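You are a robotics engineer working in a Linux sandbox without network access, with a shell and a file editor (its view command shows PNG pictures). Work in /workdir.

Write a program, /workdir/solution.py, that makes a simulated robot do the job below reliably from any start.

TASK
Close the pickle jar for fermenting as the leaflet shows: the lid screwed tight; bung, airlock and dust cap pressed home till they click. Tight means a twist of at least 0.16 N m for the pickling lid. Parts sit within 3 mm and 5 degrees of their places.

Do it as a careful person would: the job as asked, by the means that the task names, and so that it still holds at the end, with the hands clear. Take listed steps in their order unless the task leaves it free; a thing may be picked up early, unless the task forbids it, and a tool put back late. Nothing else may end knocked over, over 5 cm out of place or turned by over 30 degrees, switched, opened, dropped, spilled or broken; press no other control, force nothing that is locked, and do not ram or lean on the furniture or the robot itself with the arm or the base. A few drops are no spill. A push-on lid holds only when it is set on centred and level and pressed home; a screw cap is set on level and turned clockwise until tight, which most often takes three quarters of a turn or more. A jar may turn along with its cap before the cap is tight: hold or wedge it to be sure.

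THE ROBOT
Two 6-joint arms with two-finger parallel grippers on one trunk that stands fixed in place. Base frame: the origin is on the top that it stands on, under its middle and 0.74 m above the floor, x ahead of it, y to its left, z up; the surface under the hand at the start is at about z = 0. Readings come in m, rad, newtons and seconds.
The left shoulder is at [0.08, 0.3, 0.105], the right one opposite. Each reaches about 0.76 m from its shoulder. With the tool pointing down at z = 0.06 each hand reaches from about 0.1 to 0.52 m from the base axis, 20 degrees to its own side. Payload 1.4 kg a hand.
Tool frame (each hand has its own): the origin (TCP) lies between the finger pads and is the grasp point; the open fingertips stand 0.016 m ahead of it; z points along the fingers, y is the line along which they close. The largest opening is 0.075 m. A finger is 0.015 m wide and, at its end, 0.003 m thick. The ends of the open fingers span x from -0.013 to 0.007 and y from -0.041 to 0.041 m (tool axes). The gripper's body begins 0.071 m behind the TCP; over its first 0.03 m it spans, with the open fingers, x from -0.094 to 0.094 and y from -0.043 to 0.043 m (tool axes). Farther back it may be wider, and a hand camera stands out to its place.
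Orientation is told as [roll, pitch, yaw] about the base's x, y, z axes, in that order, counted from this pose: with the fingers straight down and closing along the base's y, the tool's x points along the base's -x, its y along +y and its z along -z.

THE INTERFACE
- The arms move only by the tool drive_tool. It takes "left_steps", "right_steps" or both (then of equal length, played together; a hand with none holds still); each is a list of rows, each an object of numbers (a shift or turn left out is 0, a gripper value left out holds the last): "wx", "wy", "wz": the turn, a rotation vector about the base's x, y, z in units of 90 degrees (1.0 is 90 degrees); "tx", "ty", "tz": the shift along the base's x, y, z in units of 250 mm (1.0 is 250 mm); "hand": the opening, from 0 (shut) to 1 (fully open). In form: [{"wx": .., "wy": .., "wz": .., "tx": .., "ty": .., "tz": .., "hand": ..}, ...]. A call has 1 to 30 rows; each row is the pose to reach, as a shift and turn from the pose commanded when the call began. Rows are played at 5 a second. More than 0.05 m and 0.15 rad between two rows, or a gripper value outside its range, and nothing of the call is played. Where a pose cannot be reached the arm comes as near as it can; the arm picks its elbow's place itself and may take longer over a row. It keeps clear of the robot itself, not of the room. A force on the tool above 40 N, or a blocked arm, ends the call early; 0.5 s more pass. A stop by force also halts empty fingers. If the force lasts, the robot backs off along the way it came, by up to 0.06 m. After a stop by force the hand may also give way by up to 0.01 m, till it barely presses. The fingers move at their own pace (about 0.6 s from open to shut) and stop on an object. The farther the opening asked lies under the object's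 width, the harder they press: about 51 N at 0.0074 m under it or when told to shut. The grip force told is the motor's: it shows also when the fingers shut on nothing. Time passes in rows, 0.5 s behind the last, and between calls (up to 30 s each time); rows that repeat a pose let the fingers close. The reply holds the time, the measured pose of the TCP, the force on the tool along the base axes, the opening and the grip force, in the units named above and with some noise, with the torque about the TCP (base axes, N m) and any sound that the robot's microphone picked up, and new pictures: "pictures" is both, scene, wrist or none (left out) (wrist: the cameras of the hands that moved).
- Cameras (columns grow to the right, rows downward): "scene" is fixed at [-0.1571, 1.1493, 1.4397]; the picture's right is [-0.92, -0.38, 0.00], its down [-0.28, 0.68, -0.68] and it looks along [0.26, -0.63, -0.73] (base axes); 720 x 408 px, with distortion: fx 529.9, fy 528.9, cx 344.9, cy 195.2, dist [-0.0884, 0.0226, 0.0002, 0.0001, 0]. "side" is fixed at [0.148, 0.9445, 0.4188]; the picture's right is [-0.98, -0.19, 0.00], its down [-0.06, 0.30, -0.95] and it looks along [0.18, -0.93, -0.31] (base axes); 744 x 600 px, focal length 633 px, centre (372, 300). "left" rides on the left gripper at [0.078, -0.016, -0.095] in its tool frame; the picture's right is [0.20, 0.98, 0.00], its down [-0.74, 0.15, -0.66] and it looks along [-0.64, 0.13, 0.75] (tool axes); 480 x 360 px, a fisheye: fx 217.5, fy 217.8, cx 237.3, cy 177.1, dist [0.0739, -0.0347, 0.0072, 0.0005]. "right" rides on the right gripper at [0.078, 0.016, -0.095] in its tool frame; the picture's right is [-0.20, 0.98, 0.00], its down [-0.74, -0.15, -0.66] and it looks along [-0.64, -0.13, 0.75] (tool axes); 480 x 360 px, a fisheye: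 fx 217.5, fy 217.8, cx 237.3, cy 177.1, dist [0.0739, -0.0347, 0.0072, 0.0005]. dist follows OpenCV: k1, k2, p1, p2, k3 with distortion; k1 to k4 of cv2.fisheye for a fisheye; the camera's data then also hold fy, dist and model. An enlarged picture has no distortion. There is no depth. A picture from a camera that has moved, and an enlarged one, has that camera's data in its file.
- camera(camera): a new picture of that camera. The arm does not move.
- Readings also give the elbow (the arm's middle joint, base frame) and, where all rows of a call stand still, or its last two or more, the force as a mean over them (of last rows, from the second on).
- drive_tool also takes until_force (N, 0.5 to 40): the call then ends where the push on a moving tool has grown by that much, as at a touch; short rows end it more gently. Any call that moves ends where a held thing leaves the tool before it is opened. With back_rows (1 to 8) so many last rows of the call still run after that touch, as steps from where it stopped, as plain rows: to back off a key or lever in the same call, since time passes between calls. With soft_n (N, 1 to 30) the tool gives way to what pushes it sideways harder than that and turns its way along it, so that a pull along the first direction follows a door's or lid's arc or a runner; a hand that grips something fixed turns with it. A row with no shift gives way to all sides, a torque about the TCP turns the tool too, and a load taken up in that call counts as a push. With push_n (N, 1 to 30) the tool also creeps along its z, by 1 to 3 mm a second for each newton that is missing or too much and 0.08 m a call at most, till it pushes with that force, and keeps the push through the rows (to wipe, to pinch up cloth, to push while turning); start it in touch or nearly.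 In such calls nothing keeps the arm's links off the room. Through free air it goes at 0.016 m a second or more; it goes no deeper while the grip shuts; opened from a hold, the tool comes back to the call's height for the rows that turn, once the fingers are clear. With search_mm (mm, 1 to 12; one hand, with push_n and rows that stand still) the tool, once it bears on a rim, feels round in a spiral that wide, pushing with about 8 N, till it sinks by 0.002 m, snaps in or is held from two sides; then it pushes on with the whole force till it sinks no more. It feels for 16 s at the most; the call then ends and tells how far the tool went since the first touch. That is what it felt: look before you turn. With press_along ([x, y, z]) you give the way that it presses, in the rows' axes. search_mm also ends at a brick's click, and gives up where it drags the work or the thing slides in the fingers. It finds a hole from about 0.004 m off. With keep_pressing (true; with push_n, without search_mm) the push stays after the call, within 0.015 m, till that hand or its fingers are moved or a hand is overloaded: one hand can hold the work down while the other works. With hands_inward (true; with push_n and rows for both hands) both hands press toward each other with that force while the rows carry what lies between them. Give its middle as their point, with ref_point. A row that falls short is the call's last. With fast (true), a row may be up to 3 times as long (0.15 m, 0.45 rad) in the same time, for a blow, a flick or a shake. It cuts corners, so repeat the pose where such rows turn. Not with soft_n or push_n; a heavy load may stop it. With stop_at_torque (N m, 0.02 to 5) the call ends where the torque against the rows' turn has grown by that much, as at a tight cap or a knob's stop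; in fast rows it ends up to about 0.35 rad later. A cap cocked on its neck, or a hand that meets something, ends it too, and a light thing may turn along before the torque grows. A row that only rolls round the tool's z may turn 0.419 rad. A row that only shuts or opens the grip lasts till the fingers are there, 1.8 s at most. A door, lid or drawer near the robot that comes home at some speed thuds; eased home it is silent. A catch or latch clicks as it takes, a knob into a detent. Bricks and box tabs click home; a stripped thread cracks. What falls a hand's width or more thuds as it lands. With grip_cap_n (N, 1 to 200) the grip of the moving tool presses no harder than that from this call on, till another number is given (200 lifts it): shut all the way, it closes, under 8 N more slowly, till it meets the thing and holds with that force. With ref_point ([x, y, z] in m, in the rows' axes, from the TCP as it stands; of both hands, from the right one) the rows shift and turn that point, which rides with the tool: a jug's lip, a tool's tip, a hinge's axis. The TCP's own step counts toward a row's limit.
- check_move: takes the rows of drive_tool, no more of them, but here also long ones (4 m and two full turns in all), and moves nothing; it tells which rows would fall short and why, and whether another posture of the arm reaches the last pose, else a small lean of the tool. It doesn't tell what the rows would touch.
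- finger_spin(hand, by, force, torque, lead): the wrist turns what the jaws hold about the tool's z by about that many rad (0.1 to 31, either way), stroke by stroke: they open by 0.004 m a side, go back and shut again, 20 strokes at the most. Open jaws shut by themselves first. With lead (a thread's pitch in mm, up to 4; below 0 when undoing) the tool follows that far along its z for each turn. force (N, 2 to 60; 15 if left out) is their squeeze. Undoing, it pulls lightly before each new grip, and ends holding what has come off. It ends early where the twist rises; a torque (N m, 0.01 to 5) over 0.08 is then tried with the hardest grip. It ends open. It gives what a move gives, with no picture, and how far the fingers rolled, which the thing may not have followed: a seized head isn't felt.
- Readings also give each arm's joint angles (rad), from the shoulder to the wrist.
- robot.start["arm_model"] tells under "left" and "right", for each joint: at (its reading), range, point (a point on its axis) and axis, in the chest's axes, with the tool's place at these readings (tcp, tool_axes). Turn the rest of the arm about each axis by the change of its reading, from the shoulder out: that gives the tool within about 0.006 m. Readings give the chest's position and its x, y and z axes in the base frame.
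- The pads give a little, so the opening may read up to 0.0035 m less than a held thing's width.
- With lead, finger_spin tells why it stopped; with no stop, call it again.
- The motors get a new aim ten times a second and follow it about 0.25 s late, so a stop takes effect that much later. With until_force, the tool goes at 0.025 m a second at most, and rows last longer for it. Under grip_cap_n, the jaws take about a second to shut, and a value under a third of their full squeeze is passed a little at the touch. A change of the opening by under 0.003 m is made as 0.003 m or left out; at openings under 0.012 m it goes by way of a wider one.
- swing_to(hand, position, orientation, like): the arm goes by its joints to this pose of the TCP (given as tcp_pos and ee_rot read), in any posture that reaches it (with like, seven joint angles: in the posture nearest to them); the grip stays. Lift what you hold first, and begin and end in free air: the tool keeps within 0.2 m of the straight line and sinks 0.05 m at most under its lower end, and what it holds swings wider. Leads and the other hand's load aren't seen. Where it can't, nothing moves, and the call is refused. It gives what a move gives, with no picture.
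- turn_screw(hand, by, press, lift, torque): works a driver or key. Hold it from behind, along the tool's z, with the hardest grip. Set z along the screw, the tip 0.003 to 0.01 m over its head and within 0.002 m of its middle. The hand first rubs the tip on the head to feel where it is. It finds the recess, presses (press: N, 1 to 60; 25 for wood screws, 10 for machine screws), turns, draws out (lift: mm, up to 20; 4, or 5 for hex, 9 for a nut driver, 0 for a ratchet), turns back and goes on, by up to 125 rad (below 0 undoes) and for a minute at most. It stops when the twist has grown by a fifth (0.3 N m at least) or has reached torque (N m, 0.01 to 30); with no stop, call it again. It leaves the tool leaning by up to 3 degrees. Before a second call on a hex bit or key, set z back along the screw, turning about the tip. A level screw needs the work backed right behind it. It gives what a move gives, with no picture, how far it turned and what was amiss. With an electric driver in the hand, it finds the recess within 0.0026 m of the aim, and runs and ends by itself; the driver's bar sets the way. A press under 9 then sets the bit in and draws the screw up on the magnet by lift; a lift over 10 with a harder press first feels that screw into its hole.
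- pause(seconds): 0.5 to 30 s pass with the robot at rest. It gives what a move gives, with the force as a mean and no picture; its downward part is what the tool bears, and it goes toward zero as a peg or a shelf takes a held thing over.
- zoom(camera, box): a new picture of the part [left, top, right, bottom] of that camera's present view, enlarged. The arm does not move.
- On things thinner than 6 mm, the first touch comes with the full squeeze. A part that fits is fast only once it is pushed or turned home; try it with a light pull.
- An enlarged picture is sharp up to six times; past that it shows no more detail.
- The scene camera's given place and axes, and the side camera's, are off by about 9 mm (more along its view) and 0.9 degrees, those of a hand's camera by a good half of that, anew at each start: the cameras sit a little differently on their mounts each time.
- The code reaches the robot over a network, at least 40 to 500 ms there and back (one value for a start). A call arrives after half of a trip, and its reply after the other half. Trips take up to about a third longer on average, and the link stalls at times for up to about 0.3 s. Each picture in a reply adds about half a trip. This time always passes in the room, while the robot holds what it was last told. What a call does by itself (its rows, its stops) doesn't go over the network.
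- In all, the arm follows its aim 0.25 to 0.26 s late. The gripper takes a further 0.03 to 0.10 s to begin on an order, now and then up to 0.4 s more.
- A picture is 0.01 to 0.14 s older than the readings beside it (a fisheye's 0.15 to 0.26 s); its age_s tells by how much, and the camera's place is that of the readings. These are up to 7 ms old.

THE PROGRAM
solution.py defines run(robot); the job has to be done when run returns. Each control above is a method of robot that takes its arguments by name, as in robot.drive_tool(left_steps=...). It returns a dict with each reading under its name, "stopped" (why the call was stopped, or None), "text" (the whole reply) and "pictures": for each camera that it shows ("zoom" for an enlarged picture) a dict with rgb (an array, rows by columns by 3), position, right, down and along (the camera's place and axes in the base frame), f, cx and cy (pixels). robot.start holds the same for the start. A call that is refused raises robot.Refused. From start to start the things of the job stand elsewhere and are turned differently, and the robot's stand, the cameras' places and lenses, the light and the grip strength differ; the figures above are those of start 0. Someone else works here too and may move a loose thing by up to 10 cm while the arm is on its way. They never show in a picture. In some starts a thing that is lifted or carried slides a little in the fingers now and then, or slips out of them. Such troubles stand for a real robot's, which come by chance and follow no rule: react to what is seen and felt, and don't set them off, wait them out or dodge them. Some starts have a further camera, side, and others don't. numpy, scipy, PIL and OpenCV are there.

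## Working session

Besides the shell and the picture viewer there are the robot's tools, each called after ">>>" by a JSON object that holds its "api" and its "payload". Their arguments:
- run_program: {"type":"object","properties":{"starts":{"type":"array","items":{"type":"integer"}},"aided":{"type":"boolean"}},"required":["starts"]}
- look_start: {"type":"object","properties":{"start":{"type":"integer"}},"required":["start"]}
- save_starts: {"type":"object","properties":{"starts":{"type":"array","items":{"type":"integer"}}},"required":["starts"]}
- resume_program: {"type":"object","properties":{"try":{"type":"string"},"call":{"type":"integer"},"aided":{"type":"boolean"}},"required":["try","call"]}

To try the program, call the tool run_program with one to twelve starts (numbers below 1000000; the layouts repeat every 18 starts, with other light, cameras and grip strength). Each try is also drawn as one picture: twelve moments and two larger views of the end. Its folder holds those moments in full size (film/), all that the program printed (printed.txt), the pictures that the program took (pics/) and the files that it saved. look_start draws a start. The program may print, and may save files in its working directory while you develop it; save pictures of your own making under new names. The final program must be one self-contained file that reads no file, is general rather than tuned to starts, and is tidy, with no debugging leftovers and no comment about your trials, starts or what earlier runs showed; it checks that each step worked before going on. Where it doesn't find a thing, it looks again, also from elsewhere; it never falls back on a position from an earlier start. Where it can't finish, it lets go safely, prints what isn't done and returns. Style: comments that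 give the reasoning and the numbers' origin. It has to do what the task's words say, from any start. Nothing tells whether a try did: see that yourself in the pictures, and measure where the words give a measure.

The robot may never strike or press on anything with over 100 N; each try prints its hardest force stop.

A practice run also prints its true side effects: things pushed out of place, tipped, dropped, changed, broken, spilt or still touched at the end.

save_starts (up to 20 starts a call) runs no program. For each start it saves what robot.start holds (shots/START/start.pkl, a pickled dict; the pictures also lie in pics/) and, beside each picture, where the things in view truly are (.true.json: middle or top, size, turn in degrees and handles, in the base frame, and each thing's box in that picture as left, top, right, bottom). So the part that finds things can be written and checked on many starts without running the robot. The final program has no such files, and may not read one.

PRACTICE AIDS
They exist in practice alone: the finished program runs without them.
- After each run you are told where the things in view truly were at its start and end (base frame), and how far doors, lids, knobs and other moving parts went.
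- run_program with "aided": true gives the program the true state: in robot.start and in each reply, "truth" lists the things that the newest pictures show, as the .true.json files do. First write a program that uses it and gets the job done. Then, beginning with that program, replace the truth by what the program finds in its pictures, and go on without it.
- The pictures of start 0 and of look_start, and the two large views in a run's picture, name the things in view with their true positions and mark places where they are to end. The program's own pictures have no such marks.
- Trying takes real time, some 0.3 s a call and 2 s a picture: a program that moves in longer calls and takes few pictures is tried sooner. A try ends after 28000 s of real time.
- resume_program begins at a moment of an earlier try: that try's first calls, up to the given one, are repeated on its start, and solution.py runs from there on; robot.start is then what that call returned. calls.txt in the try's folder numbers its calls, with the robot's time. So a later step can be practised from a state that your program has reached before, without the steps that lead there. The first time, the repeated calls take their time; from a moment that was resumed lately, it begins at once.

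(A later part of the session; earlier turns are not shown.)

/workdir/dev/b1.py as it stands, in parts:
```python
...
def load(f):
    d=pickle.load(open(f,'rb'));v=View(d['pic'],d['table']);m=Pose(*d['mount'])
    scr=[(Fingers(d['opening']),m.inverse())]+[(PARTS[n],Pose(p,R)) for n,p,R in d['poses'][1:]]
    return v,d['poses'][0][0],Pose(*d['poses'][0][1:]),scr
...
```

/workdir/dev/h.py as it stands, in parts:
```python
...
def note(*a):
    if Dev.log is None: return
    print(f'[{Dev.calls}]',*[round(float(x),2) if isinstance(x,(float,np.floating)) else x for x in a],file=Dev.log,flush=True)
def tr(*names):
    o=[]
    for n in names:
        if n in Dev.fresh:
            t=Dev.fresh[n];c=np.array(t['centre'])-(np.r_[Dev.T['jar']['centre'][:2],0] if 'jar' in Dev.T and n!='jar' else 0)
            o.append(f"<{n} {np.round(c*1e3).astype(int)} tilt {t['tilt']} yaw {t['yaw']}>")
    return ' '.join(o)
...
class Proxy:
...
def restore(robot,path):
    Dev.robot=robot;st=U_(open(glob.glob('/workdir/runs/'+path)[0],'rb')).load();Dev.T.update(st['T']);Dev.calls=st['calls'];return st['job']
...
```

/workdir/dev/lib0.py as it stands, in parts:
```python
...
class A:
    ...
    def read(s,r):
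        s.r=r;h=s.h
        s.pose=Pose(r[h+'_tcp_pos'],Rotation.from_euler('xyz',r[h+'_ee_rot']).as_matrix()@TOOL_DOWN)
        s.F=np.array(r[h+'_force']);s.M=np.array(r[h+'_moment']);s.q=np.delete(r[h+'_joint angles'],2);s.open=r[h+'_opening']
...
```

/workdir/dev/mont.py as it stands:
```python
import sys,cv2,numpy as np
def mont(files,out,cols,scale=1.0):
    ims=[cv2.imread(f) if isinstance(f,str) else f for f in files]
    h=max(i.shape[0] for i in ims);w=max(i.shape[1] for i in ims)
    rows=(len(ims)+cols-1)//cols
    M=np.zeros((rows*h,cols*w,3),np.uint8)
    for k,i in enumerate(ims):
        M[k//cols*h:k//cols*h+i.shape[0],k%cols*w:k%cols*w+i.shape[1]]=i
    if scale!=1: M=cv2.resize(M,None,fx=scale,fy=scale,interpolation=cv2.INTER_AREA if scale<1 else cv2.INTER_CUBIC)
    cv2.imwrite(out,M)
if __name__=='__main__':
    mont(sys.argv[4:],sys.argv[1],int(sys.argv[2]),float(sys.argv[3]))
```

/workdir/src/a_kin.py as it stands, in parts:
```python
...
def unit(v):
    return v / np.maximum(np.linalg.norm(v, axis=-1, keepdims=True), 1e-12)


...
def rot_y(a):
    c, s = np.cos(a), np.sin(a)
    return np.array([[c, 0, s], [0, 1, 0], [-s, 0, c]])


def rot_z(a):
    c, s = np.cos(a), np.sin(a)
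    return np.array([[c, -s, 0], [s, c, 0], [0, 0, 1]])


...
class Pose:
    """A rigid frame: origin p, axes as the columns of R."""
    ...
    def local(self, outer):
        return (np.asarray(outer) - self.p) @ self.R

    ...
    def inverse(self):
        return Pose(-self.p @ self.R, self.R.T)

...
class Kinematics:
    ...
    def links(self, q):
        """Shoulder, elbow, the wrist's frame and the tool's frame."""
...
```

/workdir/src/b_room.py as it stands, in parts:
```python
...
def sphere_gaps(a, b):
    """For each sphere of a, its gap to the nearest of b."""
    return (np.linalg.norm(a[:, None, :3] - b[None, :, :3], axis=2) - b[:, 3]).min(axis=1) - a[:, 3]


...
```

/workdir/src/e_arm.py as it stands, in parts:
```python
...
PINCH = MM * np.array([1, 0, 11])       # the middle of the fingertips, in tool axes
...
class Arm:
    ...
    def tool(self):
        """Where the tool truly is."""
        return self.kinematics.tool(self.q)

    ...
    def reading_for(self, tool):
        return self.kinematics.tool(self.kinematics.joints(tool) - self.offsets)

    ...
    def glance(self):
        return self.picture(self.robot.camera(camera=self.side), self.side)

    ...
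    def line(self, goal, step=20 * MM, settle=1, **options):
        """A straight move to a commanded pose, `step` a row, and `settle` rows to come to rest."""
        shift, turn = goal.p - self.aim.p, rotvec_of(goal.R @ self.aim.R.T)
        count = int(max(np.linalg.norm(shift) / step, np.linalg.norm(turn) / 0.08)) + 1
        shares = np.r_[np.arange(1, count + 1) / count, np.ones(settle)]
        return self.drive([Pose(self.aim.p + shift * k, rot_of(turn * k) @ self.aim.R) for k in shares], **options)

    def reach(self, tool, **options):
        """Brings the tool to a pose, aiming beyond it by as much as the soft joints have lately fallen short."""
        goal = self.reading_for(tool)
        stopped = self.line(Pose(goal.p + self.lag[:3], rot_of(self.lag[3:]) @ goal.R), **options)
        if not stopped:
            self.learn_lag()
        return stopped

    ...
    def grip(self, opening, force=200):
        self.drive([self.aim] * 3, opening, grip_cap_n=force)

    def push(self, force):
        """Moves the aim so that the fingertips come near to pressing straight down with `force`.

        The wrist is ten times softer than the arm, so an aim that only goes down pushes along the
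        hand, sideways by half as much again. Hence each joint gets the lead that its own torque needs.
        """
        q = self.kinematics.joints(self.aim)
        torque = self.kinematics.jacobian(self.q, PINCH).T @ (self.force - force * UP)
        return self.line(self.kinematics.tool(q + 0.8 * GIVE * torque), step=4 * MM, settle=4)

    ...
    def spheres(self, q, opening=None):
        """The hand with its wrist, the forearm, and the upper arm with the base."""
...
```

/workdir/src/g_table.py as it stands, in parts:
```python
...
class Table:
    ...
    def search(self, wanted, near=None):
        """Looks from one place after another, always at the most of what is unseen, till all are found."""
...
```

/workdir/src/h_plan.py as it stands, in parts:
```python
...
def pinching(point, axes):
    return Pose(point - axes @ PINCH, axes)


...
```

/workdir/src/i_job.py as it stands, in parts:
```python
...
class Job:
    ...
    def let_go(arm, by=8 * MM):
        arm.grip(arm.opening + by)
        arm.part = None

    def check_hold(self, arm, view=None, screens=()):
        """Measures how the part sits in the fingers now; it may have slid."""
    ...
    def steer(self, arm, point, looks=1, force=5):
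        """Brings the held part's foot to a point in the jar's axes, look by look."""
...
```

>>> {"api": "run_program", "payload": {"starts": [1], "aided": true}}

```text
start 1: the program ran to its end; ended at 27 s after 500 calls; force stops 0; side effects: none; picture: runs/018_start1/film.png
truly, at the start (base frame, m): pressing disc middle [0.287, 0.231, 0.02], turned -99.0 degrees; stoneware weight middle [0.451, -0.343, 0.014], turned 55.0 degrees; day ring middle [0.217, -0.016, 0.006], turned -100.0 degrees; airlock bell middle [0.139, -0.428, 0.017], turned -114.0 degrees; pickling lid middle [0.409, -0.014, 0.021], turned -177.0 degrees; rubber bung middle [0.545, -0.218, 0.013], turned 61.0 degrees; airlock middle [0.281, -0.252, 0.038], turned 58.0 degrees; dust cap middle [0.131, -0.371, 0.007], turned 177.0 degrees; airlock block middle [0.44, -0.44, 0.014], turned -90.0 degrees; pickle jar middle [0.4, -0.22, 0.086], turned -90.0 degrees; pickling leaflet middle [0.63, 0.053, 0.133], turned -98.0 degrees
truly, at the end (base frame, m): pressing disc middle [0.287, 0.231, 0.02], turned -99.0 degrees; stoneware weight middle [0.451, -0.343, 0.014], turned 55.0 degrees; day ring middle [0.217, -0.016, 0.006], turned -100.0 degrees; airlock bell middle [0.139, -0.428, 0.017], turned -114.0 degrees; pickling lid middle [0.409, -0.014, 0.021], turned -177.0 degrees; rubber bung middle [0.545, -0.218, 0.013], turned 61.0 degrees; airlock middle [0.281, -0.252, 0.038], turned 58.0 degrees; dust cap middle [0.131, -0.371, 0.007], turned 177.0 degrees; airlock block middle [0.44, -0.44, 0.014], turned -90.0 degrees; pickle jar middle [0.4, -0.22, 0.086], turned -90.0 degrees; pickling leaflet middle [0.63, 0.053, 0.133], turned -98.0 degrees
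'size': [0.033, 0.031, 0.026], 'yaw': 61.0, 'tilt': 0, 'foot_top_z': [0.0, 0.026]}, {'name': 'airlock', 'centre': [0.281, -0.252, 0.038], 'size': [0.036, 0.036, 0.076], 'yaw': 58.0, 'tilt': 0, 'foot_top_z': [0.0, 0.076]}, {'name': 'dust cap', 'centre': [0.131, -0.371, 0.007], 'size': [0.044, 0.044, 0.013], 'yaw': 177.0, 'tilt': 0, 'foot_top_z': [0.0, 0.013]}, {'name': 'airlock block', 'centre': [0.44, -0.44, 0.014], 'size': [0.08, 0.08, 0.028], 'yaw': -90.0, 'tilt': 0, 'foot_top_z': [0.0, 0.028]}, {'name': 'pickle jar', 'centre': [0.4, -0.22, 0.086], 'size': [0.092, 0.092, 0.155], 'yaw': -90.0, 'tilt': 0, 'foot_top_z': [0.008, 0.163]}, {'name': 'pickling leaflet', 'centre': [0.63, 0.053, 0.133], 'size': [0.42, 0.193, 0.265], 'yaw': -98.0, 'tilt': 0, 'foot_top_z': [0.0, 0.265]}], 'pictures': {}}
{'stopped': None, 'text': 'every row is in reach', 'every row is in reach': '', 'truth': [{'name': 'pressing disc', 'centre': [0.287, 0.231, 0.02], 'size': [0.072, 0.072, 0.04], 'yaw': -99.0, 'tilt': 0, 'foot_top_z': [0.0, 0.04]}, {'name': 'stoneware weight', 'centre': [0.451, -0.343, 0.014], 'size': [0.042, 0.04, 0.028], 'yaw': 55.0, 'tilt': 0, 'foot_top_z': [0.0, 0.028]}, {'name': 'day ring', 'centre': [0.217, -0.016, 0.006], 'size': [0.058, 0.057, 0.012], 'yaw': -100.0, 'tilt': 0, 'foot_top_z': [0.0, 0.012]}, {'name': 'airlock bell', 'centre': [0.139, -0.428, 0.017], 'size': [0.024, 0.024, 0.033], 'yaw': -114.0, 'tilt': 0, 'foot_top_z': [0.0, 0.033]}, {'name': 'pickling lid', 'centre': [0.409, -0.014, 0.021], 'size': [0.095, 0.095, 0.042], 'yaw': -177.0, 'tilt': 0, 'foot_top_z': [0.0, 0.042]}, {'name': 'rubber bung', 'centre': [0.545, -0.218, 0.013], 'size': [0.033, 0.031, 0.026], 'yaw': 61.0, 'tilt': 0, 'foot_top_z': [0.0, 0.026]}, {'name': 'airlock', 'centre': [0.281, -0.252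, 0.038], 'size': [0.036, 0.036, 0.076], 'yaw': 58.0, 'tilt': 0, 'foot_top_z': [0.0, 0.076]}, {'name': 'dust cap', 'centre': [0.131, -0.371, 0.007], 'size': [0.044, 0.044, 0.013], 'yaw': 177.0, 'tilt': 0, 'foot_top_z': [0.0, 0.013]}, {'name': 'airlock block', 'centre': [0.44, -0.44, 0.014], 'size': [0.08, 0.08, 0.028], 'yaw': -90.0, 'tilt': 0, 'foot_top_z': [0.0, 0.028]}, {'name': 'pickle jar', 'centre': [0.4, -0.22, 0.086], 'size': [0.092, 0.092, 0.155], 'yaw': -90.0, 'tilt': 0, 'foot_top_z': [0.008, 0.163]}, {'name': 'pickling leaflet', 'centre': [0.63, 0.053, 0.133], 'size': [0.42, 0.193, 0.265], 'yaw': -98.0, 'tilt': 0, 'foot_top_z': [0.0, 0.265]}], 'pictures': {}}
500 75.54628372192383
```

```bash
cd /workdir && python - <<'E'
import pickle,re,collections
o=pickle.load(open('runs/018_start1/cm.pkl','rb'))
c=collections.Counter()
for s,q,n,t in o:
    for m in set(re.findall(r'rows? [\d, to-]+: ([a-z][^;()]*)',t)): c[m]+=1
print(c)
for s,q,n,t in [x for x in o if 'meet' in x[3]][:3]: print(n,len(q),t[:700])
E
```

```text
Counter({"the arm would meet the robot's body": 170, 'joint 4 at its end ': 9})
12 25 right hand would fall short: row 16, 17, 18, 19, 20, 21, 22, 23, 24, 25 (row 16: the arm would meet the robot's body; short by 0.012 m and 0.0 rad; no clear posture reaches the last pose from here)
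12 27 right hand would fall short: row 13, 14, 15, 16, 17, 18, 19, 20, 21, 22, 23, 24, 25, 26, 27 (row 13: the arm would meet the robot's body; short by 0.005 m and 0.0 rad; no clear posture reaches the last pose from here; it does with the tool turned by [0.297, 0.035, 0.419] rad about the base axes)
12 25 left hand would fall short: row 18, 19, 20, 21, 22, 23, 24, 25 (row 18: the arm would meet the robot's body; short by 0.007 m and 0.0 rad; no clear posture reaches the last pose from here; it does with the tool turned by [0.524, 0.035, 0.0] rad about the base axes)
```

```bash
cd /workdir && cat > dev/c1.py <<'E'
exec(open('/workdir/dev/h.py').read())
import re
class R: start=pickle.load(open('/workdir/shots/1/start.pkl','rb'))
job=Job(R);A={a.side:a for a in job.arms}
ok=[];bd=[]
for s,qs,n,t in pickle.load(open('/workdir/runs/018_start1/cm.pkl','rb')):
    m=re.search(r"\(row (\d+): ([^;]*); short by ([\d.]+) m and ([\d.]+) rad",t)
    k=len(qs) if not m else int(m[1])-1
    ok+=[(s,q) for q in qs[n-2:k]]
    if m and 'meet' in m[2] and k>n:
        f=min(1,float(m[3])/.01);bd.append((s,qs[k]+(qs[k-1]-qs[k])*f))
def groups(s,q):
    a=A[s];hand,fore,upper=a.spheres(q,.075);n=2*len(FINGER_SPHERES)
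    return dict(fing=hand[:n],palm=hand[n:n+9],body=hand[n+9:n+12],cam=hand[n+12:n+16],mot1=hand[-2:-1],mot2=hand[-1:],fore=fore,upper=upper[:6],base=upper[6:],mastfoot=MAST_SPHERES[:3],mast=MAST_SPHERES[3:],other=np.vstack(a.other.spheres(a.other.q)))
def gaps(s,q):
    g=groups(s,q);o={}
    for a in('fing','palm','body','cam','mot1','mot2','fore','upper'):
        for b in('upper','base','mastfoot','mast','other'):
            if a in('fore','upper') and b in('upper','base'): continue
            o[a,b]=sphere_gaps(g[a],g[b]).min()
    return o
if __name__=='__main__':
    import collections
    C=collections.defaultdict(list)
    for s,q in bd:
        g=gaps(s,q);k=min(g,key=g.get);C[k].append(round(g[k]*1e3))
    G=[gaps(s,q) for s,q in ok]
    for k in G[0]:
        m=min(g[k] for g in G)
        if k in C or m<.03: print(k,'ok min',round(m*1e3),'boundary',sorted(C[k]))
    print(len(ok),len(bd),A['right'].kinematics.base)
E
python dev/c1.py
```

```text
('fing', 'upper') ok min -1 boundary [0, 0, 0, 1, 1, 1, 1, 1, 2, 2, 2, 2, 4, 6, 10, 10, 10, 13, 18, 21, 25, 42, 43]
('fing', 'base') ok min 7 boundary [6]
('fing', 'mastfoot') ok min -12 boundary [-15, -11, -11, -10, 29, 55]
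('fing', 'mast') ok min -8 boundary [-10]
('fing', 'other') ok min 11 boundary []
('palm', 'upper') ok min 5 boundary [12, 32, 43, 45]
('palm', 'base') ok min 12 boundary []
('palm', 'mastfoot') ok min -12 boundary []
('palm', 'mast') ok min -4 boundary []
('palm', 'other') ok min 26 boundary []
('body', 'upper') ok min 17 boundary []
('body', 'base') ok min 30 boundary []
('body', 'mastfoot') ok min 18 boundary []
('body', 'mast') ok min 17 boundary []
('cam', 'upper') ok min -22 boundary [-22, -21, -20, -20, -19, -18, -16, -16, -15, -15, -14, -13, -13, -12, -12, -11, -11, -11, -11, -11, -11, -11, -10, -10, -10, -9, -9, -8, -8, -8, -8, -8, -7, -7, -7, -7, -6, -6, -6, -6, -6, -6, -6, -5, -4, -3, -3, -2, -2, -2, 1, 8, 9, 10, 19, 20, 26, 35, 38, 40, 40]
('cam', 'base') ok min -5 boundary [2, 22, 25]
('cam', 'mastfoot') ok min -30 boundary [-30, -26, -24, -24, -21, -9]
('cam', 'mast') ok min -20 boundary [-21, -19]
('mot1', 'mastfoot') ok min 17 boundary []
('mot1', 'mast') ok min -3 boundary []
('mot1', 'other') ok min -20 boundary [-7]
('mot2', 'upper') ok min -1 boundary [45]
('mot2', 'base') ok min 8 boundary []
('mot2', 'mast') ok min 30 boundary []
6300 109 [ 0.1 -0.3  0.1]
```

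```bash
cd /workdir && cat > dev/c2.py <<'E'
__name__='x'
exec(open('/workdir/dev/c1.py').read())
np.set_printoptions(precision=2)
bd+=[('right',np.array([-1.107, -0.436,  2.379, 1.29, 1.536, 0.44])),('right',np.array([1.482, -0.789,  2.686, 0.689, 2.234, 0.723]))]
for i,(s,q) in enumerate(bd):
    g=gaps(s,q);k=min(g,key=g.get);G=groups(s,q)
    if g[k]>.005 or i>=len(bd)-2: print(s[0],k,round(g[k]*1e3),q,'tcp',(A[s].kinematics.tool(q).p*1e3).round(),'cam',(G['cam'][0,:3]*1e3).round(),'camfore',round(sphere_gaps(G['cam'],G['fore']).min()*1e3))
E
python dev/c2.py; python - <<'E'
import cv2
im=cv2.imread('/workdir/start0/pics/000_scene.png');s=cv2.imread('/workdir/start0/pics/000_side.png')
cv2.imwrite('/workdir/pics/m.jpg',cv2.hconcat([cv2.resize(im[40:340,180:552],None,fx=2,fy=2),s]))
E
```

```text
r ('fing', 'upper') 18 [ 1.02 -0.45  2.37  1.22  1.56  1.01] tcp [  95. -167.   75.] cam [   6. -151.  185.] camfore 77
r ('cam', 'upper') 19 [-1.39 -0.62  2.66  0.61  1.08 -0.73] tcp [ 145. -480.   39.] cam [  36. -393.   68.] camfore 82
l ('fing', 'upper') 43 [ 1.18 -0.35  2.54  0.95  1.47 -1.52] tcp [147. 160.  16.] cam [230. 219. 116.] camfore 80
l ('fing', 'upper') 42 [-1.04 -0.37  2.58  0.93  1.42  1.57] tcp [199. 401.  21.] cam [271. 379. 142.] camfore 73
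r ('cam', 'base') 22 [-2.13 -0.69  2.79  0.79  0.61 -1.26] tcp [  85. -471.   36.] cam [  -7. -364.   22.] camfore 88
l ('fing', 'upper') 25 [ 0.9  -0.45  2.62  0.98  1.68 -1.54] tcp [195. 229.  21.] cam [243. 292. 139.] camfore 74
r ('fing', 'base') 6 [ 1.06 -0.99  2.48  1.39  2.18  1.14] tcp [ 153. -260.   98.] cam [  20. -220.  131.] camfore 89
r ('palm', 'upper') 45 [-1.93 -0.49  2.68  0.83  0.73 -1.4 ] tcp [  95. -474.   28.] cam [ -22. -394.   33.] camfore 90
r ('cam', 'upper') 35 [ 1.05 -0.66  2.68  0.51  1.93  0.46] tcp [ 197. -139.   43.] cam [  66. -186.   70.] camfore 82
l ('fing', 'upper') 13 [ 0.93 -0.59  2.47  1.13  1.29 -1.13] tcp [137. 186.  61.] cam [179. 298. 138.] camfore 83
r ('fing', 'upper') 21 [ 1.11 -0.46  2.54  1.09  1.46 -1.79] tcp [ 149. -178.   31.] cam [ 243. -220.  130.] camfore 81
l ('cam', 'upper') 20 [ 1.27 -0.91  2.75  0.61  2.05  0.51] tcp [169. 143.  58.] cam [ 42. 206.  67.] camfore 83
l ('fing', 'upper') 10 [-1.21 -0.54  2.4   1.22  1.62  0.77] tcp [122. 402.  75.] cam [178. 320. 177.] camfore 79
r ('mot2', 'upper') 45 [ 1.05 -0.79  2.81  0.21  1.91  0.25] tcp [ 218. -116.   61.] cam [  93. -184.   51.] camfore 80
r ('palm', 'upper') 32 [-0.81 -0.6   2.65  0.84  1.87  0.85] tcp [ 150. -419.   21.] cam [ 183. -298.   87.] camfore 84
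l ('fing', 'mastfoot') 29 [ 1.25 -0.6   2.69  0.27  1.37 -0.2 ] tcp [116.  54.  54.] cam [ 92. 194.  66.] camfore 77
r ('cam', 'upper') 8 [-0.96 -0.77  2.7   0.85  1.03 -0.93] tcp [ 189. -388.   36.] cam [  51. -381.   70.] camfore 85
r ('cam', 'upper') 10 [ 1.27 -1.03  2.79  0.38  1.69  0.08] tcp [141. -92.  86.] cam [  65. -211.   69.] camfore 78
r ('cam', 'base') 25 [-0.36 -0.67  2.7   0.81  0.98 -1.05] tcp [ 224. -297.   28.] cam [ 114. -382.   60.] camfore 86
r ('fing', 'upper') 10 [-1.4  -0.7   2.51  1.14  1.12 -1.16] tcp [ 118. -423.   66.] cam [  -6. -379.  121.] camfore 86
r ('cam', 'upper') 40 [ 0.8  -0.66  2.7   0.57  1.99  0.61] tcp [ 226. -192.   35.] cam [  87. -186.   66.] camfore 83
r ('fing', 'mastfoot') 55 [ 1.33 -0.27  2.55  0.88  1.74 -1.47] tcp [ 169. -155.   15.] cam [ 229. -196.  137.] camfore 72
r ('palm', 'upper') 43 [-0.93 -0.56  2.66  0.78  2.01  1.  ] tcp [ 127. -452.   20.] cam [ 197. -339.   71.] camfore 86
r ('palm', 'upper') 12 [-0.25 -0.74  2.72  0.91  1.09 -1.07] tcp [ 195. -290.   20.] cam [  97. -382.   68.] camfore 86
r ('cam', 'upper') 26 [ 0.87 -0.52  2.61  0.88  1.32 -0.94] tcp [ 151. -181.   21.] cam [ 165. -300.   98.] camfore 82
l ('fing', 'upper') 6 [ 0.35 -0.53  2.52  1.17  1.81  1.67] tcp [183. 252.  41.] cam [172. 137. 125.] camfore 84
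r ('fing', 'upper') 10 [-0.91 -0.44  2.39  1.26  1.67 -1.  ] tcp [  90. -427.   76.] cam [  12. -416.  195.] camfore 74
r ('cam', 'upper') 9 [ 0.85 -0.68  2.72  0.38  1.53 -0.05] tcp [ 205. -126.   46.] cam [ 106. -226.   67.] camfore 77
r ('cam', 'upper') 40 [ 0.72 -0.55  2.7   0.43  1.86  0.42] tcp [ 240. -181.   24.] cam [ 103. -193.   60.] camfore 81
r ('cam', 'upper') 38 [-1.06 -0.45  2.6   0.82  1.72  0.68] tcp [ 138. -432.   15.] cam [ 176. -325.  100.] camfore 80
r ('fing', 'upper') 10 [-1.11 -0.44  2.38  1.29  1.54  0.44] tcp [ 125. -376.   76.] cam [ 142. -296.  193.] camfore 70
r ('cam', 'upper') 35 [ 1.48 -0.79  2.69  0.69  2.23  0.72] tcp [ 155. -134.   62.] cam [  24. -192.   68.] camfore 86
```

View /workdir/pics/m.jpg

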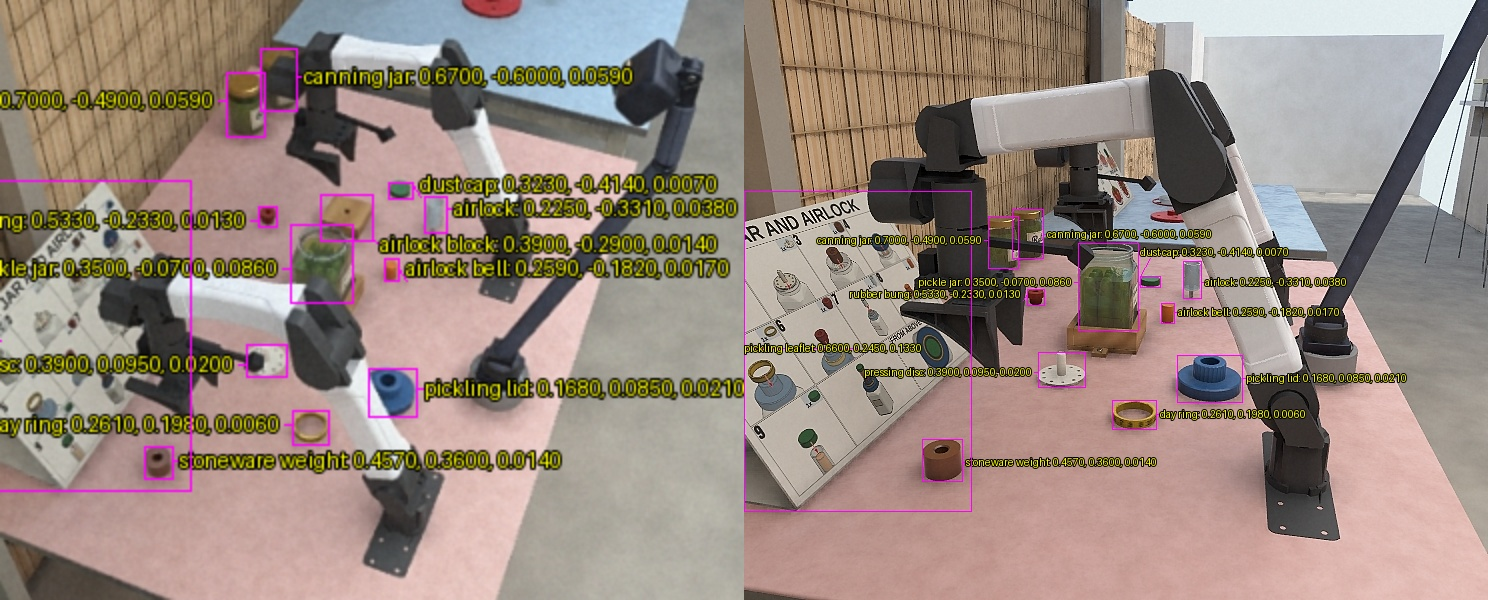

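```bash
cd /workdir && cat > dev/c3.py <<'E'
__name__='x'
exec(open('/workdir/dev/c1.py').read())
np.set_printoptions(precision=0)
bd+=[('right',np.array([-1.107, -0.436,  2.379, 1.29, 1.536, 0.44])),('right',np.array([1.482, -0.789,  2.686, 0.689, 2.234, 0.723]))]
def feats(s,q):
    k=A[s].kinematics;sh,el,wr,tool=k.links(q);o={}
    P=dict(wrist=wr.p,centre=tool.out(-k.TCP),flange=tool.out([-.044,0,-.12]),palm=tool.out([-.044,0,-.08]),tcp=tool.p,back=tool.out([0,0,-.1]))
    for n,p in P.items():
        o[n+'_axis']=np.linalg.norm((p-k.base)[:2]);o[n+'_sh']=np.linalg.norm(p-sh);o[n+'_z']=p[2]
        u=unit(el-sh);o[n+'_up']=np.linalg.norm(np.cross(p-sh,u))
    return o
un=[(s,q) for s,q in bd if min(gaps(s,q).values())>.005]
F=[feats(*x) for x in un];O=[feats(*x) for x in ok]
for k in F[0]:
    v=np.sort([f[k] for f in F])*1e3;o=np.array([f[k] for f in O])*1e3
    print(k,np.percentile(v,[0,10,25,50,75,90,100]),'ok',np.percentile(o,[0,.2,1,3]))
for f in sorted(F,key=lambda f:f['wrist_z']): print(np.array([f[k] for k in('wrist_axis','wrist_z','centre_axis','centre_z')])*1e3,end=' ')
E
python dev/c3.py
```

```text
wrist_axis [ 40.  80.  98. 118. 142. 157. 176.] ok [ 5. 26. 52. 73.]
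wrist_sh [146. 163. 174. 184. 212. 241. 250.] ok [ 93. 128. 165. 192.]
wrist_z [236. 246. 254. 260. 278. 311. 329.] ok [169. 186. 209. 234.]
wrist_up [137. 150. 160. 168. 189. 208. 214.] ok [ 87. 115. 145. 166.]
centre_axis [ 58. 111. 124. 141. 152. 159. 174.] ok [ 23.  56.  87. 109.]
centre_sh [110. 133. 143. 156. 162. 183. 192.] ok [ 99. 121. 143. 161.]
centre_z [165. 179. 186. 196. 213. 237. 257.] ok [129. 137. 150. 169.]
centre_up [109. 133. 143. 153. 161. 175. 181.] ok [ 89. 120. 142. 158.]
flange_axis [ 73. 127. 140. 148. 165. 174. 198.] ok [ 46.  73. 102. 122.]
flange_sh [109. 125. 133. 145. 155. 165. 189.] ok [107. 119. 133. 146.]
flange_z [126. 139. 146. 160. 179. 193. 220.] ok [105. 111. 122. 131.]
flange_up [103. 122. 128. 139. 153. 161. 183.] ok [ 91. 112. 128. 144.]
palm_axis [ 90. 137. 145. 159. 175. 203. 226.] ok [ 69.  90. 114. 135.]
palm_sh [112. 122. 132. 142. 158. 185. 209.] ok [110. 117. 126. 138.]
palm_z [ 86. 100. 111. 128. 149. 157. 189.] ok [82. 84. 89. 97.]
palm_up [ 93. 111. 118. 133. 143. 158. 191.] ok [ 82. 105. 118. 132.]
tcp_axis [100. 130. 137. 164. 193. 223. 253.] ok [ 80.  89. 105. 124.]
tcp_sh [ 86. 116. 141. 167. 188. 211. 238.] ok [ 66.  77.  92. 113.]
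tcp_z [15. 20. 21. 38. 61. 76. 98.] ok [ 6.  7.  9. 11.]
tcp_up [ 49.  65.  72.  92. 118. 126. 164.] ok [35. 48. 69. 85.]
back_axis [ 60. 114. 126. 138. 155. 166. 182.] ok [ 26.  58.  80. 104.]
back_sh [ 83. 103. 112. 124. 138. 147. 163.] ok [ 81.  89. 107. 122.]
back_z [ 91. 106. 113. 120. 138. 175. 178.] ok [57. 63. 76. 93.]
back_up [ 65.  83.  96. 111. 122. 141. 156.] ok [ 47.  75.  95. 114.]
[ 94. 236. 112. 165.] [ 79. 239. 138. 193.] [131. 245. 140. 172.] [176. 245. 174. 171.] [120. 247. 159. 185.] [157. 253. 157. 179.] [ 46. 253. 108. 213.] [114. 254. 166. 202.] [ 99. 254. 149. 199.] [142. 255. 141. 181.] [ 91. 257. 109. 185.] [105. 257. 142. 193.] [102. 257. 125. 187.] [121. 258. 141. 187.] [143. 260. 157. 187.] [163. 260. 164. 186.] [105. 260. 148. 199.] [ 64. 261. 111. 204.] [112. 262. 147. 197.] [115. 263. 134. 191.] [ 87. 265. 114. 196.] [132. 265. 145. 193.] [ 84. 269. 123. 206.] [146. 275. 144. 201.] [134. 287. 132. 213.] [125. 306. 134. 233.] [103. 307. 117. 234.] [157. 309. 152. 235.] [159. 311. 152. 237.] [157. 315. 156. 241.] [137. 318. 141. 244.] [ 40. 329.  58. 257.] 
```

```bash
cd /workdir && cat > dev/c4.py <<'E'
__name__='x'
exec(open('/workdir/dev/c1.py').read())
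np.set_printoptions(precision=0)
bd+=[('right',np.array([-1.107, -0.436,  2.379, 1.29, 1.536, 0.44])),('right',np.array([1.482, -0.789,  2.686, 0.689, 2.234, 0.723]))]
un=[(s,q) for s,q in bd if min(gaps(s,q).values())>.012]
def fr(s,q):
    k=A['right'].kinematics;sh,el,wr,tool=k.links(q)
    up=Pose(sh,rot_z(k.sense*q[0])@rot_y(q[1]));l1=Pose(k.base,rot_z(k.sense*q[0]));b=Pose(k.base,np.eye(3))
    fo=Pose(el,up.R@rot_y(q[2]))
    return dict(tool=tool,wrist=wr,fore=fo,up=up,l1=l1,base=b)
U=[fr(*x) for x in un];O=[fr(*x) for x in ok]
rnd=np.random.default_rng(0)
for a,b in [('tool','up'),('tool','l1'),('tool','base'),('tool','fore'),('wrist','up'),('wrist','base'),('fore','base'),('fore','up'),('up','base')]:
    def rel(L):
        P=[f[b].inverse()@f[a] for f in L];return np.array([p.R for p in P]),np.array([p.p for p in P])
    RU,pU=rel(U);RO,pO=rel(O)
    def sc(x):
        du=np.linalg.norm(RU@x[:3]+pU-x[3:],axis=1);do=np.partition(np.linalg.norm(RO@x[:3]+pO-x[3:],axis=1),3)[3]
        return (1/(1+((du-do)/.008)**2)).sum(),do
    best=(0,)
    for t in range(6):
        x=rnd.normal(size=6)*.05+[-.04,0,-.08,0,0,0];s=sc(x)
        for i in range(700):
            y=np.clip(x+rnd.normal(size=6)*rnd.choice([.03,.01,.003]),-.3,.3);u=sc(y)
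            if u[0]>s[0]: x,s=y,u
        if s[0]>best[0]: best=(s[0],s[1],x)
    print(a,b,len(un),round(best[0],1),round(best[1]*1e3),best[2]*1e3)
for f,(s,q) in zip(U,un): print(f['tool'].p*1e3,f['tool'].out([-.044,0,-.166])*1e3,f['wrist'].p*1e3,f['tool'].out([-.094,0,-.07])*1e3,f['fore'].p*1e3)
E
python dev/c4.py
```

```text
tool up 22 18.4 139 [ -44.   -2. -166.  155.  138.  -13.]
tool l1 22 18.6 110 [ -45.    2. -168.  141.  112.   85.]
tool base 22 7.5 239 [ -30.   -3.  -38.  -69.   -2. -179.]
tool fore 22 14.9 199 [ -41.   -1. -242.   42.   -2.   70.]
wrist up 22 21.8 596 [  53.  300.  -33.  210. -296.   38.]
wrist base 22 14.9 139 [-157.  138. -114.   -1.   -1.    3.]
fore base 22 21.7 206 [14. 35. 21.  0. -0. 30.]
fore up 22 22.0 277 [   0.  -15.    0.   40. -146.   22.]
up base 22 21.9 63 [-17. -51. -15.  -0.   0. -57.]
[  95. -167.   75.] [ 141. -167.  240.] [ 141. -166.  315.] [ 190. -166.  144.] [  11. -380.  343.]
[ 145. -480.   39.] [  86. -445.  196.] [  80. -411.  262.] [ 171. -496.  153.] [  37. -169.  320.]
[ 147. -160.   16.] [ 122. -148.  186.] [ 122. -149.  260.] [  68. -123.   95.] [  33. -366.  353.]
[ 199. -401.   21.] [ 140. -435.  179.] [ 140. -435.  253.] [ 110. -453.   76.] [  22. -236.  351.]
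[  85. -471.   36.] [   1. -395.  165.] [  10. -379.  236.] [  81. -467.  153.] [ 138. -174.  308.]
[ 195. -229.   21.] [ 148. -189.  181.] [ 148. -189.  255.] [ 118. -164.   80.] [   1. -375.  343.]
[  95. -474.   28.] [  11. -431.  171.] [  14. -423.  245.] [ 104. -479.  145.] [  96. -203.  339.]
[ 197. -139.   43.] [ 133. -172.  199.] [ 112. -208.  260.] [ 222. -126.  157.] [ -10. -422.  314.]
[ 137. -186.   61.] [ 140. -192.  232.] [ 135. -200.  306.] [ 103. -126.  156.] [ -16. -401.  324.]
[ 149. -178.   31.] [ 125. -171.  201.] [ 125. -170.  275.] [  66. -157.  111.] [  16. -387.  341.]
[ 169. -143.   58.] [  93. -194.  204.] [  79. -239.  261.] [ 180. -136.  175.] [   5. -480.  267.]
[ 218. -116.   61.] [ 129. -180.  193.] [  99. -231.  239.] [ 215. -117.  178.] [ -23. -445.  291.]
[ 150. -419.   21.] [ 153. -397.  191.] [ 140. -383.  263.] [ 143. -479.  121.] [ -30. -206.  323.]
[116. -54.  54.] [ 112. -142.  201.] [  96. -192.  254.] [117. -39. 171.] [  19. -422.  323.]
[ 224. -297.   28.] [ 177. -344.  187.] [ 156. -336.  257.] [ 246. -275.  141.] [ -75. -249.  312.]
[ 226. -192.   35.] [ 159. -198.  193.] [ 132. -225.  257.] [ 257. -189.  148.] [ -38. -402.  314.]
[ 169. -155.   15.] [ 102. -131.  171.] [ 102. -130.  245.] [  71. -120.   68.] [  48. -348.  360.]
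[ 127. -452.   20.] [ 144. -413.  186.] [ 133. -397.  258.] [ 108. -496.  127.] [ -12. -203.  328.]
[ 151. -181.   21.] [ 153. -189.  192.] [ 145. -199.  265.] [ 133. -115.  116.] [ -11. -385.  334.]
[ 240. -181.   24.] [ 180. -194.  185.] [ 150. -221.  247.] [ 274. -174.  136.] [ -29. -379.  330.]
[ 138. -432.   15.] [ 137. -437.  187.] [ 130. -425.  260.] [ 124. -506.  105.] [  14. -217.  343.]
[ 155. -134.   62.] [  71. -177.  206.] [  67. -216.  269.] [ 161. -124.  179.] [  45. -467.  291.]
```

```bash
cd /workdir && cat > dev/c5.py <<'E'
__name__='x'
exec(open('/workdir/dev/c1.py').read())
bd+=[('right',np.array([-1.107, -0.436,  2.379, 1.29, 1.536, 0.44])),('right',np.array([1.482, -0.789,  2.686, 0.689, 2.234, 0.723]))]
un=[(s,q) for s,q in bd if min(gaps(s,q).values())>.005]
k=A['right'].kinematics
def f(q):
    sh,el,wr,tool=k.links(q);c=tool.out([-.044,0,-.12])-k.base
    return dict(q0=q[0],q1=q[1],q2=q[2],q3=q[3],q4=q[4],q5=q[5],wx=wr.p[0],wy=wr.p[1],wz=wr.p[2],cr=np.hypot(*c[:2]),cz=c[2])
O=[f(q) for s,q in ok];U=[f(q) for s,q in un];ims=[]
for a,b in[('q0','q1'),('q0','q2'),('q1','q2'),('q2','q3'),('wx','wy'),('cr','cz')]:
    im=np.full((360,400,3),255,'u1');P=np.array([[o[a],o[b]] for o in O+U]);lo,hi=P.min(0),P.max(0);P=(P-lo)/(hi-lo)*[380,-320]+[10,350]
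    for i,p in enumerate(P): cv2.circle(im,tuple(int(x) for x in p),1 if i<len(O) else 3,(160,160,160) if i<len(O) else (0,0,255),-1)
    cv2.putText(im,f'{a} {lo[0]:.2f}..{hi[0]:.2f} / {b} {lo[1]:.2f}..{hi[1]:.2f}',(3,14),0,.5,(0,0,0));ims.append(im)
cv2.imwrite('/workdir/pics/m.jpg',cv2.vconcat([cv2.hconcat(ims[:3]),cv2.hconcat(ims[3:])]))
E
python dev/c5.py
```

```text
(no output)
```

View /workdir/pics/m.jpg

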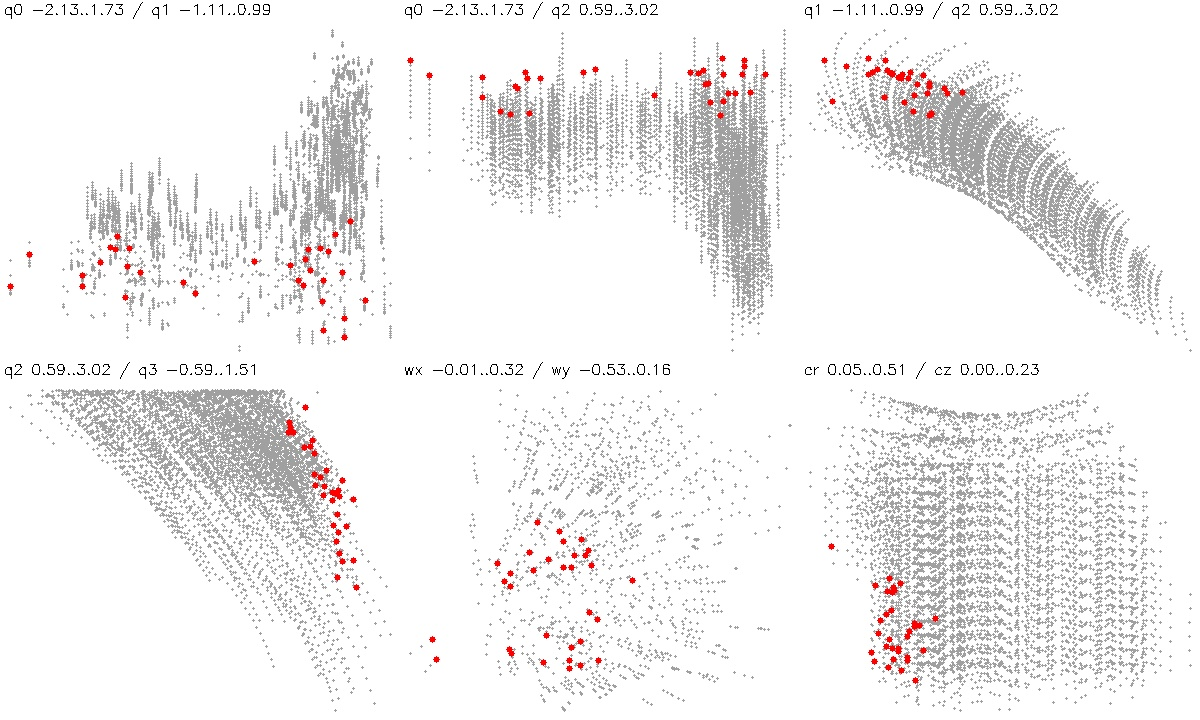

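```bash
cd /workdir && cat > dev/c6.py <<'E'
__name__='x'
exec(open('/workdir/dev/c1.py').read())
np.set_printoptions(precision=0)
bd+=[('right',np.array([-1.107, -0.436,  2.379, 1.29, 1.536, 0.44])),('right',np.array([1.482, -0.789,  2.686, 0.689, 2.234, 0.723]))]
un=[(s,q) for s,q in bd if min(gaps(s,q).values())>.007]
k=A['right'].kinematics
def rel(L):
    P=[k.tool(q) for s,q in L];P=[p for p in P if np.linalg.norm(p.p[:2]-k.base[:2])<.33];return np.array([p.R for p in P]),np.array([p.p for p in P])-k.base*[1,1,0]
RU,pU=rel(un);RO,pO=rel(ok);rnd=np.random.default_rng(0)
def d(R,p,x):
    w=R@x[:3]+p
    return np.linalg.norm(np.maximum(np.c_[np.abs(w[:,:2]),w[:,2]]-x[3:],0),axis=1)
def sc(x):
    du=d(RU,pU,x);do=np.partition(d(RO,pO,x),2)[2]
    return (1/(1+((du-do)/.005)**2)).sum()*(do>.001),do
for t in range(10):
    x=rnd.normal(size=6)*.04+[-.04,0,-.08,0.04,0.1,0.1];s=sc(x)
    for i in range(3000):
        y=np.clip(x+rnd.normal(size=6)*rnd.choice([.03,.01,.003]),-.3,.3);u=sc(y)
        if u[0]>=s[0]: x,s=y,u
    print(len(un),round(s[0],1),round(s[1]*1e3),x*1e3)
E
python dev/c6.py
```

```text
30 6.9 44 [-33.   1. -70.  61.  83. 116.]
30 7.4 183 [ -37.   73.  -88. -118.    2.   54.]
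30 6.9 2 [-53.  42. -97.  56. 127. 131.]
30 3.3 114 [-121.    1. -229.   40.  135.  125.]
30 6.6 84 [ 50. 117. -98.  57. -73. 121.]
30 7.4 103 [-34.  -3. -54.  30.  90.   1.]
30 6.1 40 [-128.    8.  -79.  -16.  183.  166.]
30 7.4 143 [-34.  71. -82. -79.  17.  62.]
30 3.2 1 [-65.   7. -70.  87. 234.  79.]
30 6.0 76 [-35. -18. -16.  22.  88.  28.]
```

```bash
cd /workdir && ls runs/017_start8/*.pkl | tail -5 && cat > solution.py <<'E'
exec(open('/workdir/dev/h.py').read())
def st(job,arm,tag):
    arm.glance();note('ST',tag,tr('bung','airlock','cap'))
def run(robot):
    job=restore(Proxy(robot),'017_start8/state_290_*.pkl');arm=job.arms[1];how=HANDLING['cap']
    job.steer(arm,.2505*UP)
    job.let_go(arm,14*MM)
    TIP=MM*np.array([6.3,0,15.8]);ax=arm.tool.R
    def tip(x,y,z): return Pose(job.jar.out(MM*np.array([x,y,z]))-ax@TIP,ax)
    arm.reach(tip(0,0,275));arm.grip(0,20);st(job,arm,'free')
    arm.reach(tip(0,0,261),step=2*MM)
    for f in (4,7,10,13,16,19):
        c=arm.clicks;arm.push(f)
        if arm.clicks>c: break
    for f in (.6*f,3,0): arm.push(f)
    arm.reach(tip(0,0,275));st(job,arm,'pressed')
    arm.reach(tip(0,-30,275));arm.reach(tip(0,-30,252))
    c=arm.clicks
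    for y in range(-26,60,4):
        arm.line(arm.reading_for(tip(0,y,252)),step=2*MM,settle=3)
        if arm.clicks!=c: break
    st(job,arm,'side')
    arm.line(arm.reading_for(tip(0,-32,252)),step=3*MM);st(job,arm,'back')
    arm.reach(tip(0,-30,275));arm.grip(.06);arm.reach(tip(0,0,275))
    arm.reach(pinching(job.jar.out(.2575*UP),ax),step=3*MM);arm.grip(0,20)
    c=arm.clicks
    for f in range(-2,-22,-2):
        arm.push(f);st(job,arm,f)
        if arm.tool.out(PINCH)[2]-job.jar.p[2]>.266: break
E
```

```text
runs/017_start8/state_33_disc_over.pkl
runs/017_start8/state_44_disc_done.pkl
runs/017_start8/state_61_weight_over.pkl
runs/017_start8/state_72_weight_done.pkl
runs/017_start8/state_93_lid_over.pkl
```

>>> {"api": "resume_program", "payload": {"try": "017_start8", "call": 290, "aided": true}}

```text
start 8: the program ran to its end; ended at 555 s after 36 calls; force stops 0; side effects: pj dust is still touched; picture: runs/019_start8/film.png
truly, at the start (base frame, m): pressing disc middle [0.224, 0.124, 0.02], turned -148.0 degrees; stoneware weight middle [0.2, -0.015, 0.014], turned 27.0 degrees; day ring middle [0.392, 0.23, 0.006], turned -84.0 degrees; airlock bell middle [0.346, -0.387, 0.017], turned -72.0 degrees; pickling lid middle [0.35, 0.024, 0.021], turned -78.0 degrees; rubber bung middle [0.399, -0.489, 0.013], turned -82.0 degrees; airlock middle [0.544, -0.133, 0.038], turned -98.0 degrees; dust cap middle [0.326, -0.325, 0.007], turned 165.0 degrees; airlock block middle [0.44, -0.34, 0.014], turned -90.0 degrees; pickle jar middle [0.4, -0.12, 0.086], turned -90.0 degrees; pickling leaflet middle [0.668, 0.166, 0.133], turned -95.0 degrees; canning jar middle [0.75, -0.54, 0.059], turned -76.0 degrees
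truly, at the end (base frame, m): pressing disc middle [0.398, -0.12, 0.14], turned 169.0 degrees; stoneware weight middle [0.399, -0.12, 0.139], turned -11.0 degrees; day ring middle [0.4, -0.12, 0.173], turned -115.0 degrees; airlock bell middle [0.402, -0.12, 0.241], turned -110.0 degrees; pickling lid middle [0.4, -0.12, 0.17], turned 170.0 degrees; rubber bung middle [0.402, -0.119, 0.202], turned -48.0 degrees; airlock middle [0.402, -0.119, 0.233], turned -121.0 degrees; dust cap middle [0.402, -0.12, 0.267], turned -167.0 degrees; pickle jar middle [0.4, -0.12, 0.086], turned -92.0 degrees; airlock block middle [0.44, -0.34, 0.014], turned -90.0 degrees; pickling leaflet middle [0.668, 0.166, 0.133], turned -95.0 degrees
```

```bash
cd /workdir; cat > dev/F.sh <<'E'
#!/bin/bash
# force log
grep -E ' t=|ST ' runs/$1*/log.txt | grep -v STATE | sed 's/ t=.*-> / /; s/ yaw [-0-9.]*>/>/g; s/  */ /g; s/\[ /[/g' | cut -c1-150; cat runs/$1*/printed.txt | tail -5
E
chmod +x dev/F.sh; dev/F.sh 019
```

```text
[291] [395.9,-122.8,268.9] F [0.2,0.1,1.9] M [-0.01,0.03,-0.02] o 41.4 52.9 
[293] [395.8,-122.8,269.8] F [-0.8,0.5,-1.2] M [0.03,0.02,-0.01] o 54.3 0.2 
[294] [398.1,-122.3,291.4] F [1.3,1.6,2.] M [-0.01,0.04,0.05] o 54.3 0.0 
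[295] [398.3,-122.2,291.9] F [1.1,-0.2,0.3] M [-0.01,0.02,-0.01] o 0.0 16.7 
[296] ST free <bung [0 0 190] tilt 0> <airlock [0 0 221] tilt 0> <cap [0 0 257] tilt 0>
[297] [398.,-122.2,279.6] F [-0.5,0.5,5.] M [-0.01,0.03,-0.01] o 0.0 17.1 
[298] [397.5,-121.2,279.8] F [-0.3,-0.7,3.7] M [0.,0.01,0.02] o 0.0 17.3 
[299] [398.2,-122.4,279.] F [-1.4,-1.4,4.1] M [0.02,0.01,-0.02] o 0.0 17.0 
[300] [396.6,-122.7,276.5] F [0.2,-0.7,12.1] M [-0.01,-0.04,0.01] o 0.0 16.7 {'heard': 'snap'}
[301] [397.4,-123.1,277.5] F [-0.8,0.3,6.2] M [0.01,-0.02,0.] o 0.0 16.8 
[302] [396.7,-123.1,278.2] F [0.2,0.8,1.2] M [0.04,-0.05,0.01] o 0.0 16.5 
[303] [396.6,-122.9,278.5] F [-0.1,0.3,4.3] M [0.01,0.,-0.04] o 0.0 16.2 
[304] [398.4,-122.5,289.9] F [-1.1,-0.4,-1.4] M [0.03,-0.02,0.01] o 0.0 16.6 
[305] ST pressed <bung [0 0 190] tilt 0> <airlock [0 0 221] tilt 0> <cap [0 0 256] tilt 0>
[306] [398.3,-152.3,290.6] F [1.2,1.4,1.2] M [0.02,-0.02,0.] o 0.0 16.8 
[307] [396.8,-152.6,266.8] F [0.9,0.6,0.6] M [0.02,0.02,0.] o 0.0 16.6 
[308] [396.9,-148.9,268.1] F [-0.1,-0.5,-1.3] M [-0.01,0.03,-0.02] o 0.0 16.6 
[309] [397.1,-147.,268.3] F [-0.4,-0.5,-0.7] M [0.,-0.04,0.06] o 0.0 16.8 
[310] [397.1,-146.1,268.1] F [-1.3,-4.,1.2] M [0.04,-0.01,-0.03] o 0.0 16.7 
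[311] [397.4,-145.3,267.9] F [-1.,-4.8,2.1] M [-0.02,-0.04,-0.01] o 0.0 17.2 
[312] [398.3,-137.7,267.4] F [0.6,-1.6,1.6] M [-0.01,0.,0.] o 0.0 16.1 {'heard': 'pop'}
[313] ST side <bung [0 0 193] tilt 7> <airlock [0 4 224] tilt 7> <cap [-1 8 258] tilt 7>
[314] [397.7,-154.,268.9] F [0.9,1.,1.] M [0.03,-0.04,0.] o 0.0 16.8 
[315] ST back <bung [0 0 192] tilt 0> <airlock [0 0 223] tilt 0> <cap [0 0 257] tilt 0>
[316] [399.,-152.,292.1] F [-1.4,-0.3,-1.8] M [0.03,0.,-0.01] o 0.0 16.1 
[317] [398.8,-152.2,292.] F [-0.9,-0.4,-0.1] M [-0.03,-0.02,0.03] o 58.9 0.1 
[318] [397.,-122.2,290.8] F [-1.4,-0.3,-2.1] M [0.03,0.01,0.01] o 58.9 0.0 
[319] [396.7,-122.9,265.7] F [1.1,0.7,1.] M [0.,-0.02,0.01] o 58.9 0.1 
[320] [397.1,-122.9,267.1] F [0.8,-0.2,3.1] M [-0.03,0.08,-0.02] o 41.8 16.3 
[321] [397.1,-122.4,268.8] F [-0.2,0.7,-0.1] M [-0.01,0.05,0.01] o 41.8 16.6 
[322] ST -2 <bung [0 0 193] tilt 0> <airlock [0 0 224] tilt 0> <cap [0 0 259] tilt 0>
[323] [398.4,-122.3,273.7] F [-2.5,-1.2,-1.5] M [-0.03,0.1,0.] o 41.8 16.1 
[324] ST -4 <bung [1 0 198] tilt 0> <airlock [1 0 229] tilt 0> <cap [1 0 264] tilt 0>
[325] [398.3,-121.8,277.3] F [-0.2,-1.1,1.] M [-0.07,0.1,0.01] o 41.8 16.9 
[326] ST -6 <bung [2 1 202] tilt 1> <airlock [2 1 233] tilt 1> <cap [2 0 267] tilt 1>
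```

```bash
cd /workdir && sed -i 's/    def push(self, force):/    def push(self, force, **options):/; s/q + 0.8 \* GIVE \* torque), step=4 \* MM, settle=4)/q + 0.8 * GIVE * torque), step=4 * MM, settle=4, **options)/' src/e_arm.py && cat > solution.py <<'E'
exec(open('/workdir/dev/h.py').read())
def st(job,arm,tag):
    arm.glance();note('ST',tag,tr('bung','airlock','cap'))
def run(robot):
    job=restore(Proxy(robot),'017_start8/state_290_*.pkl');arm=job.arms[1];how=HANDLING['cap']
    job.steer(arm,.2505*UP)
    for k,b in ((1.2,4),(0.8,3)):
        for f in (5,10,14,18,21,14,8,4,1):
            arm.push(f,opening=0,grip_cap_n=k*max(f,arm.force[2])+b)
        job.check_hold(arm);note('ST pinch',arm.held.local(PINCH)/MM)
    job.let_go(arm,14*MM);st(job,arm,'end')
E
```

```text
(no output)
```

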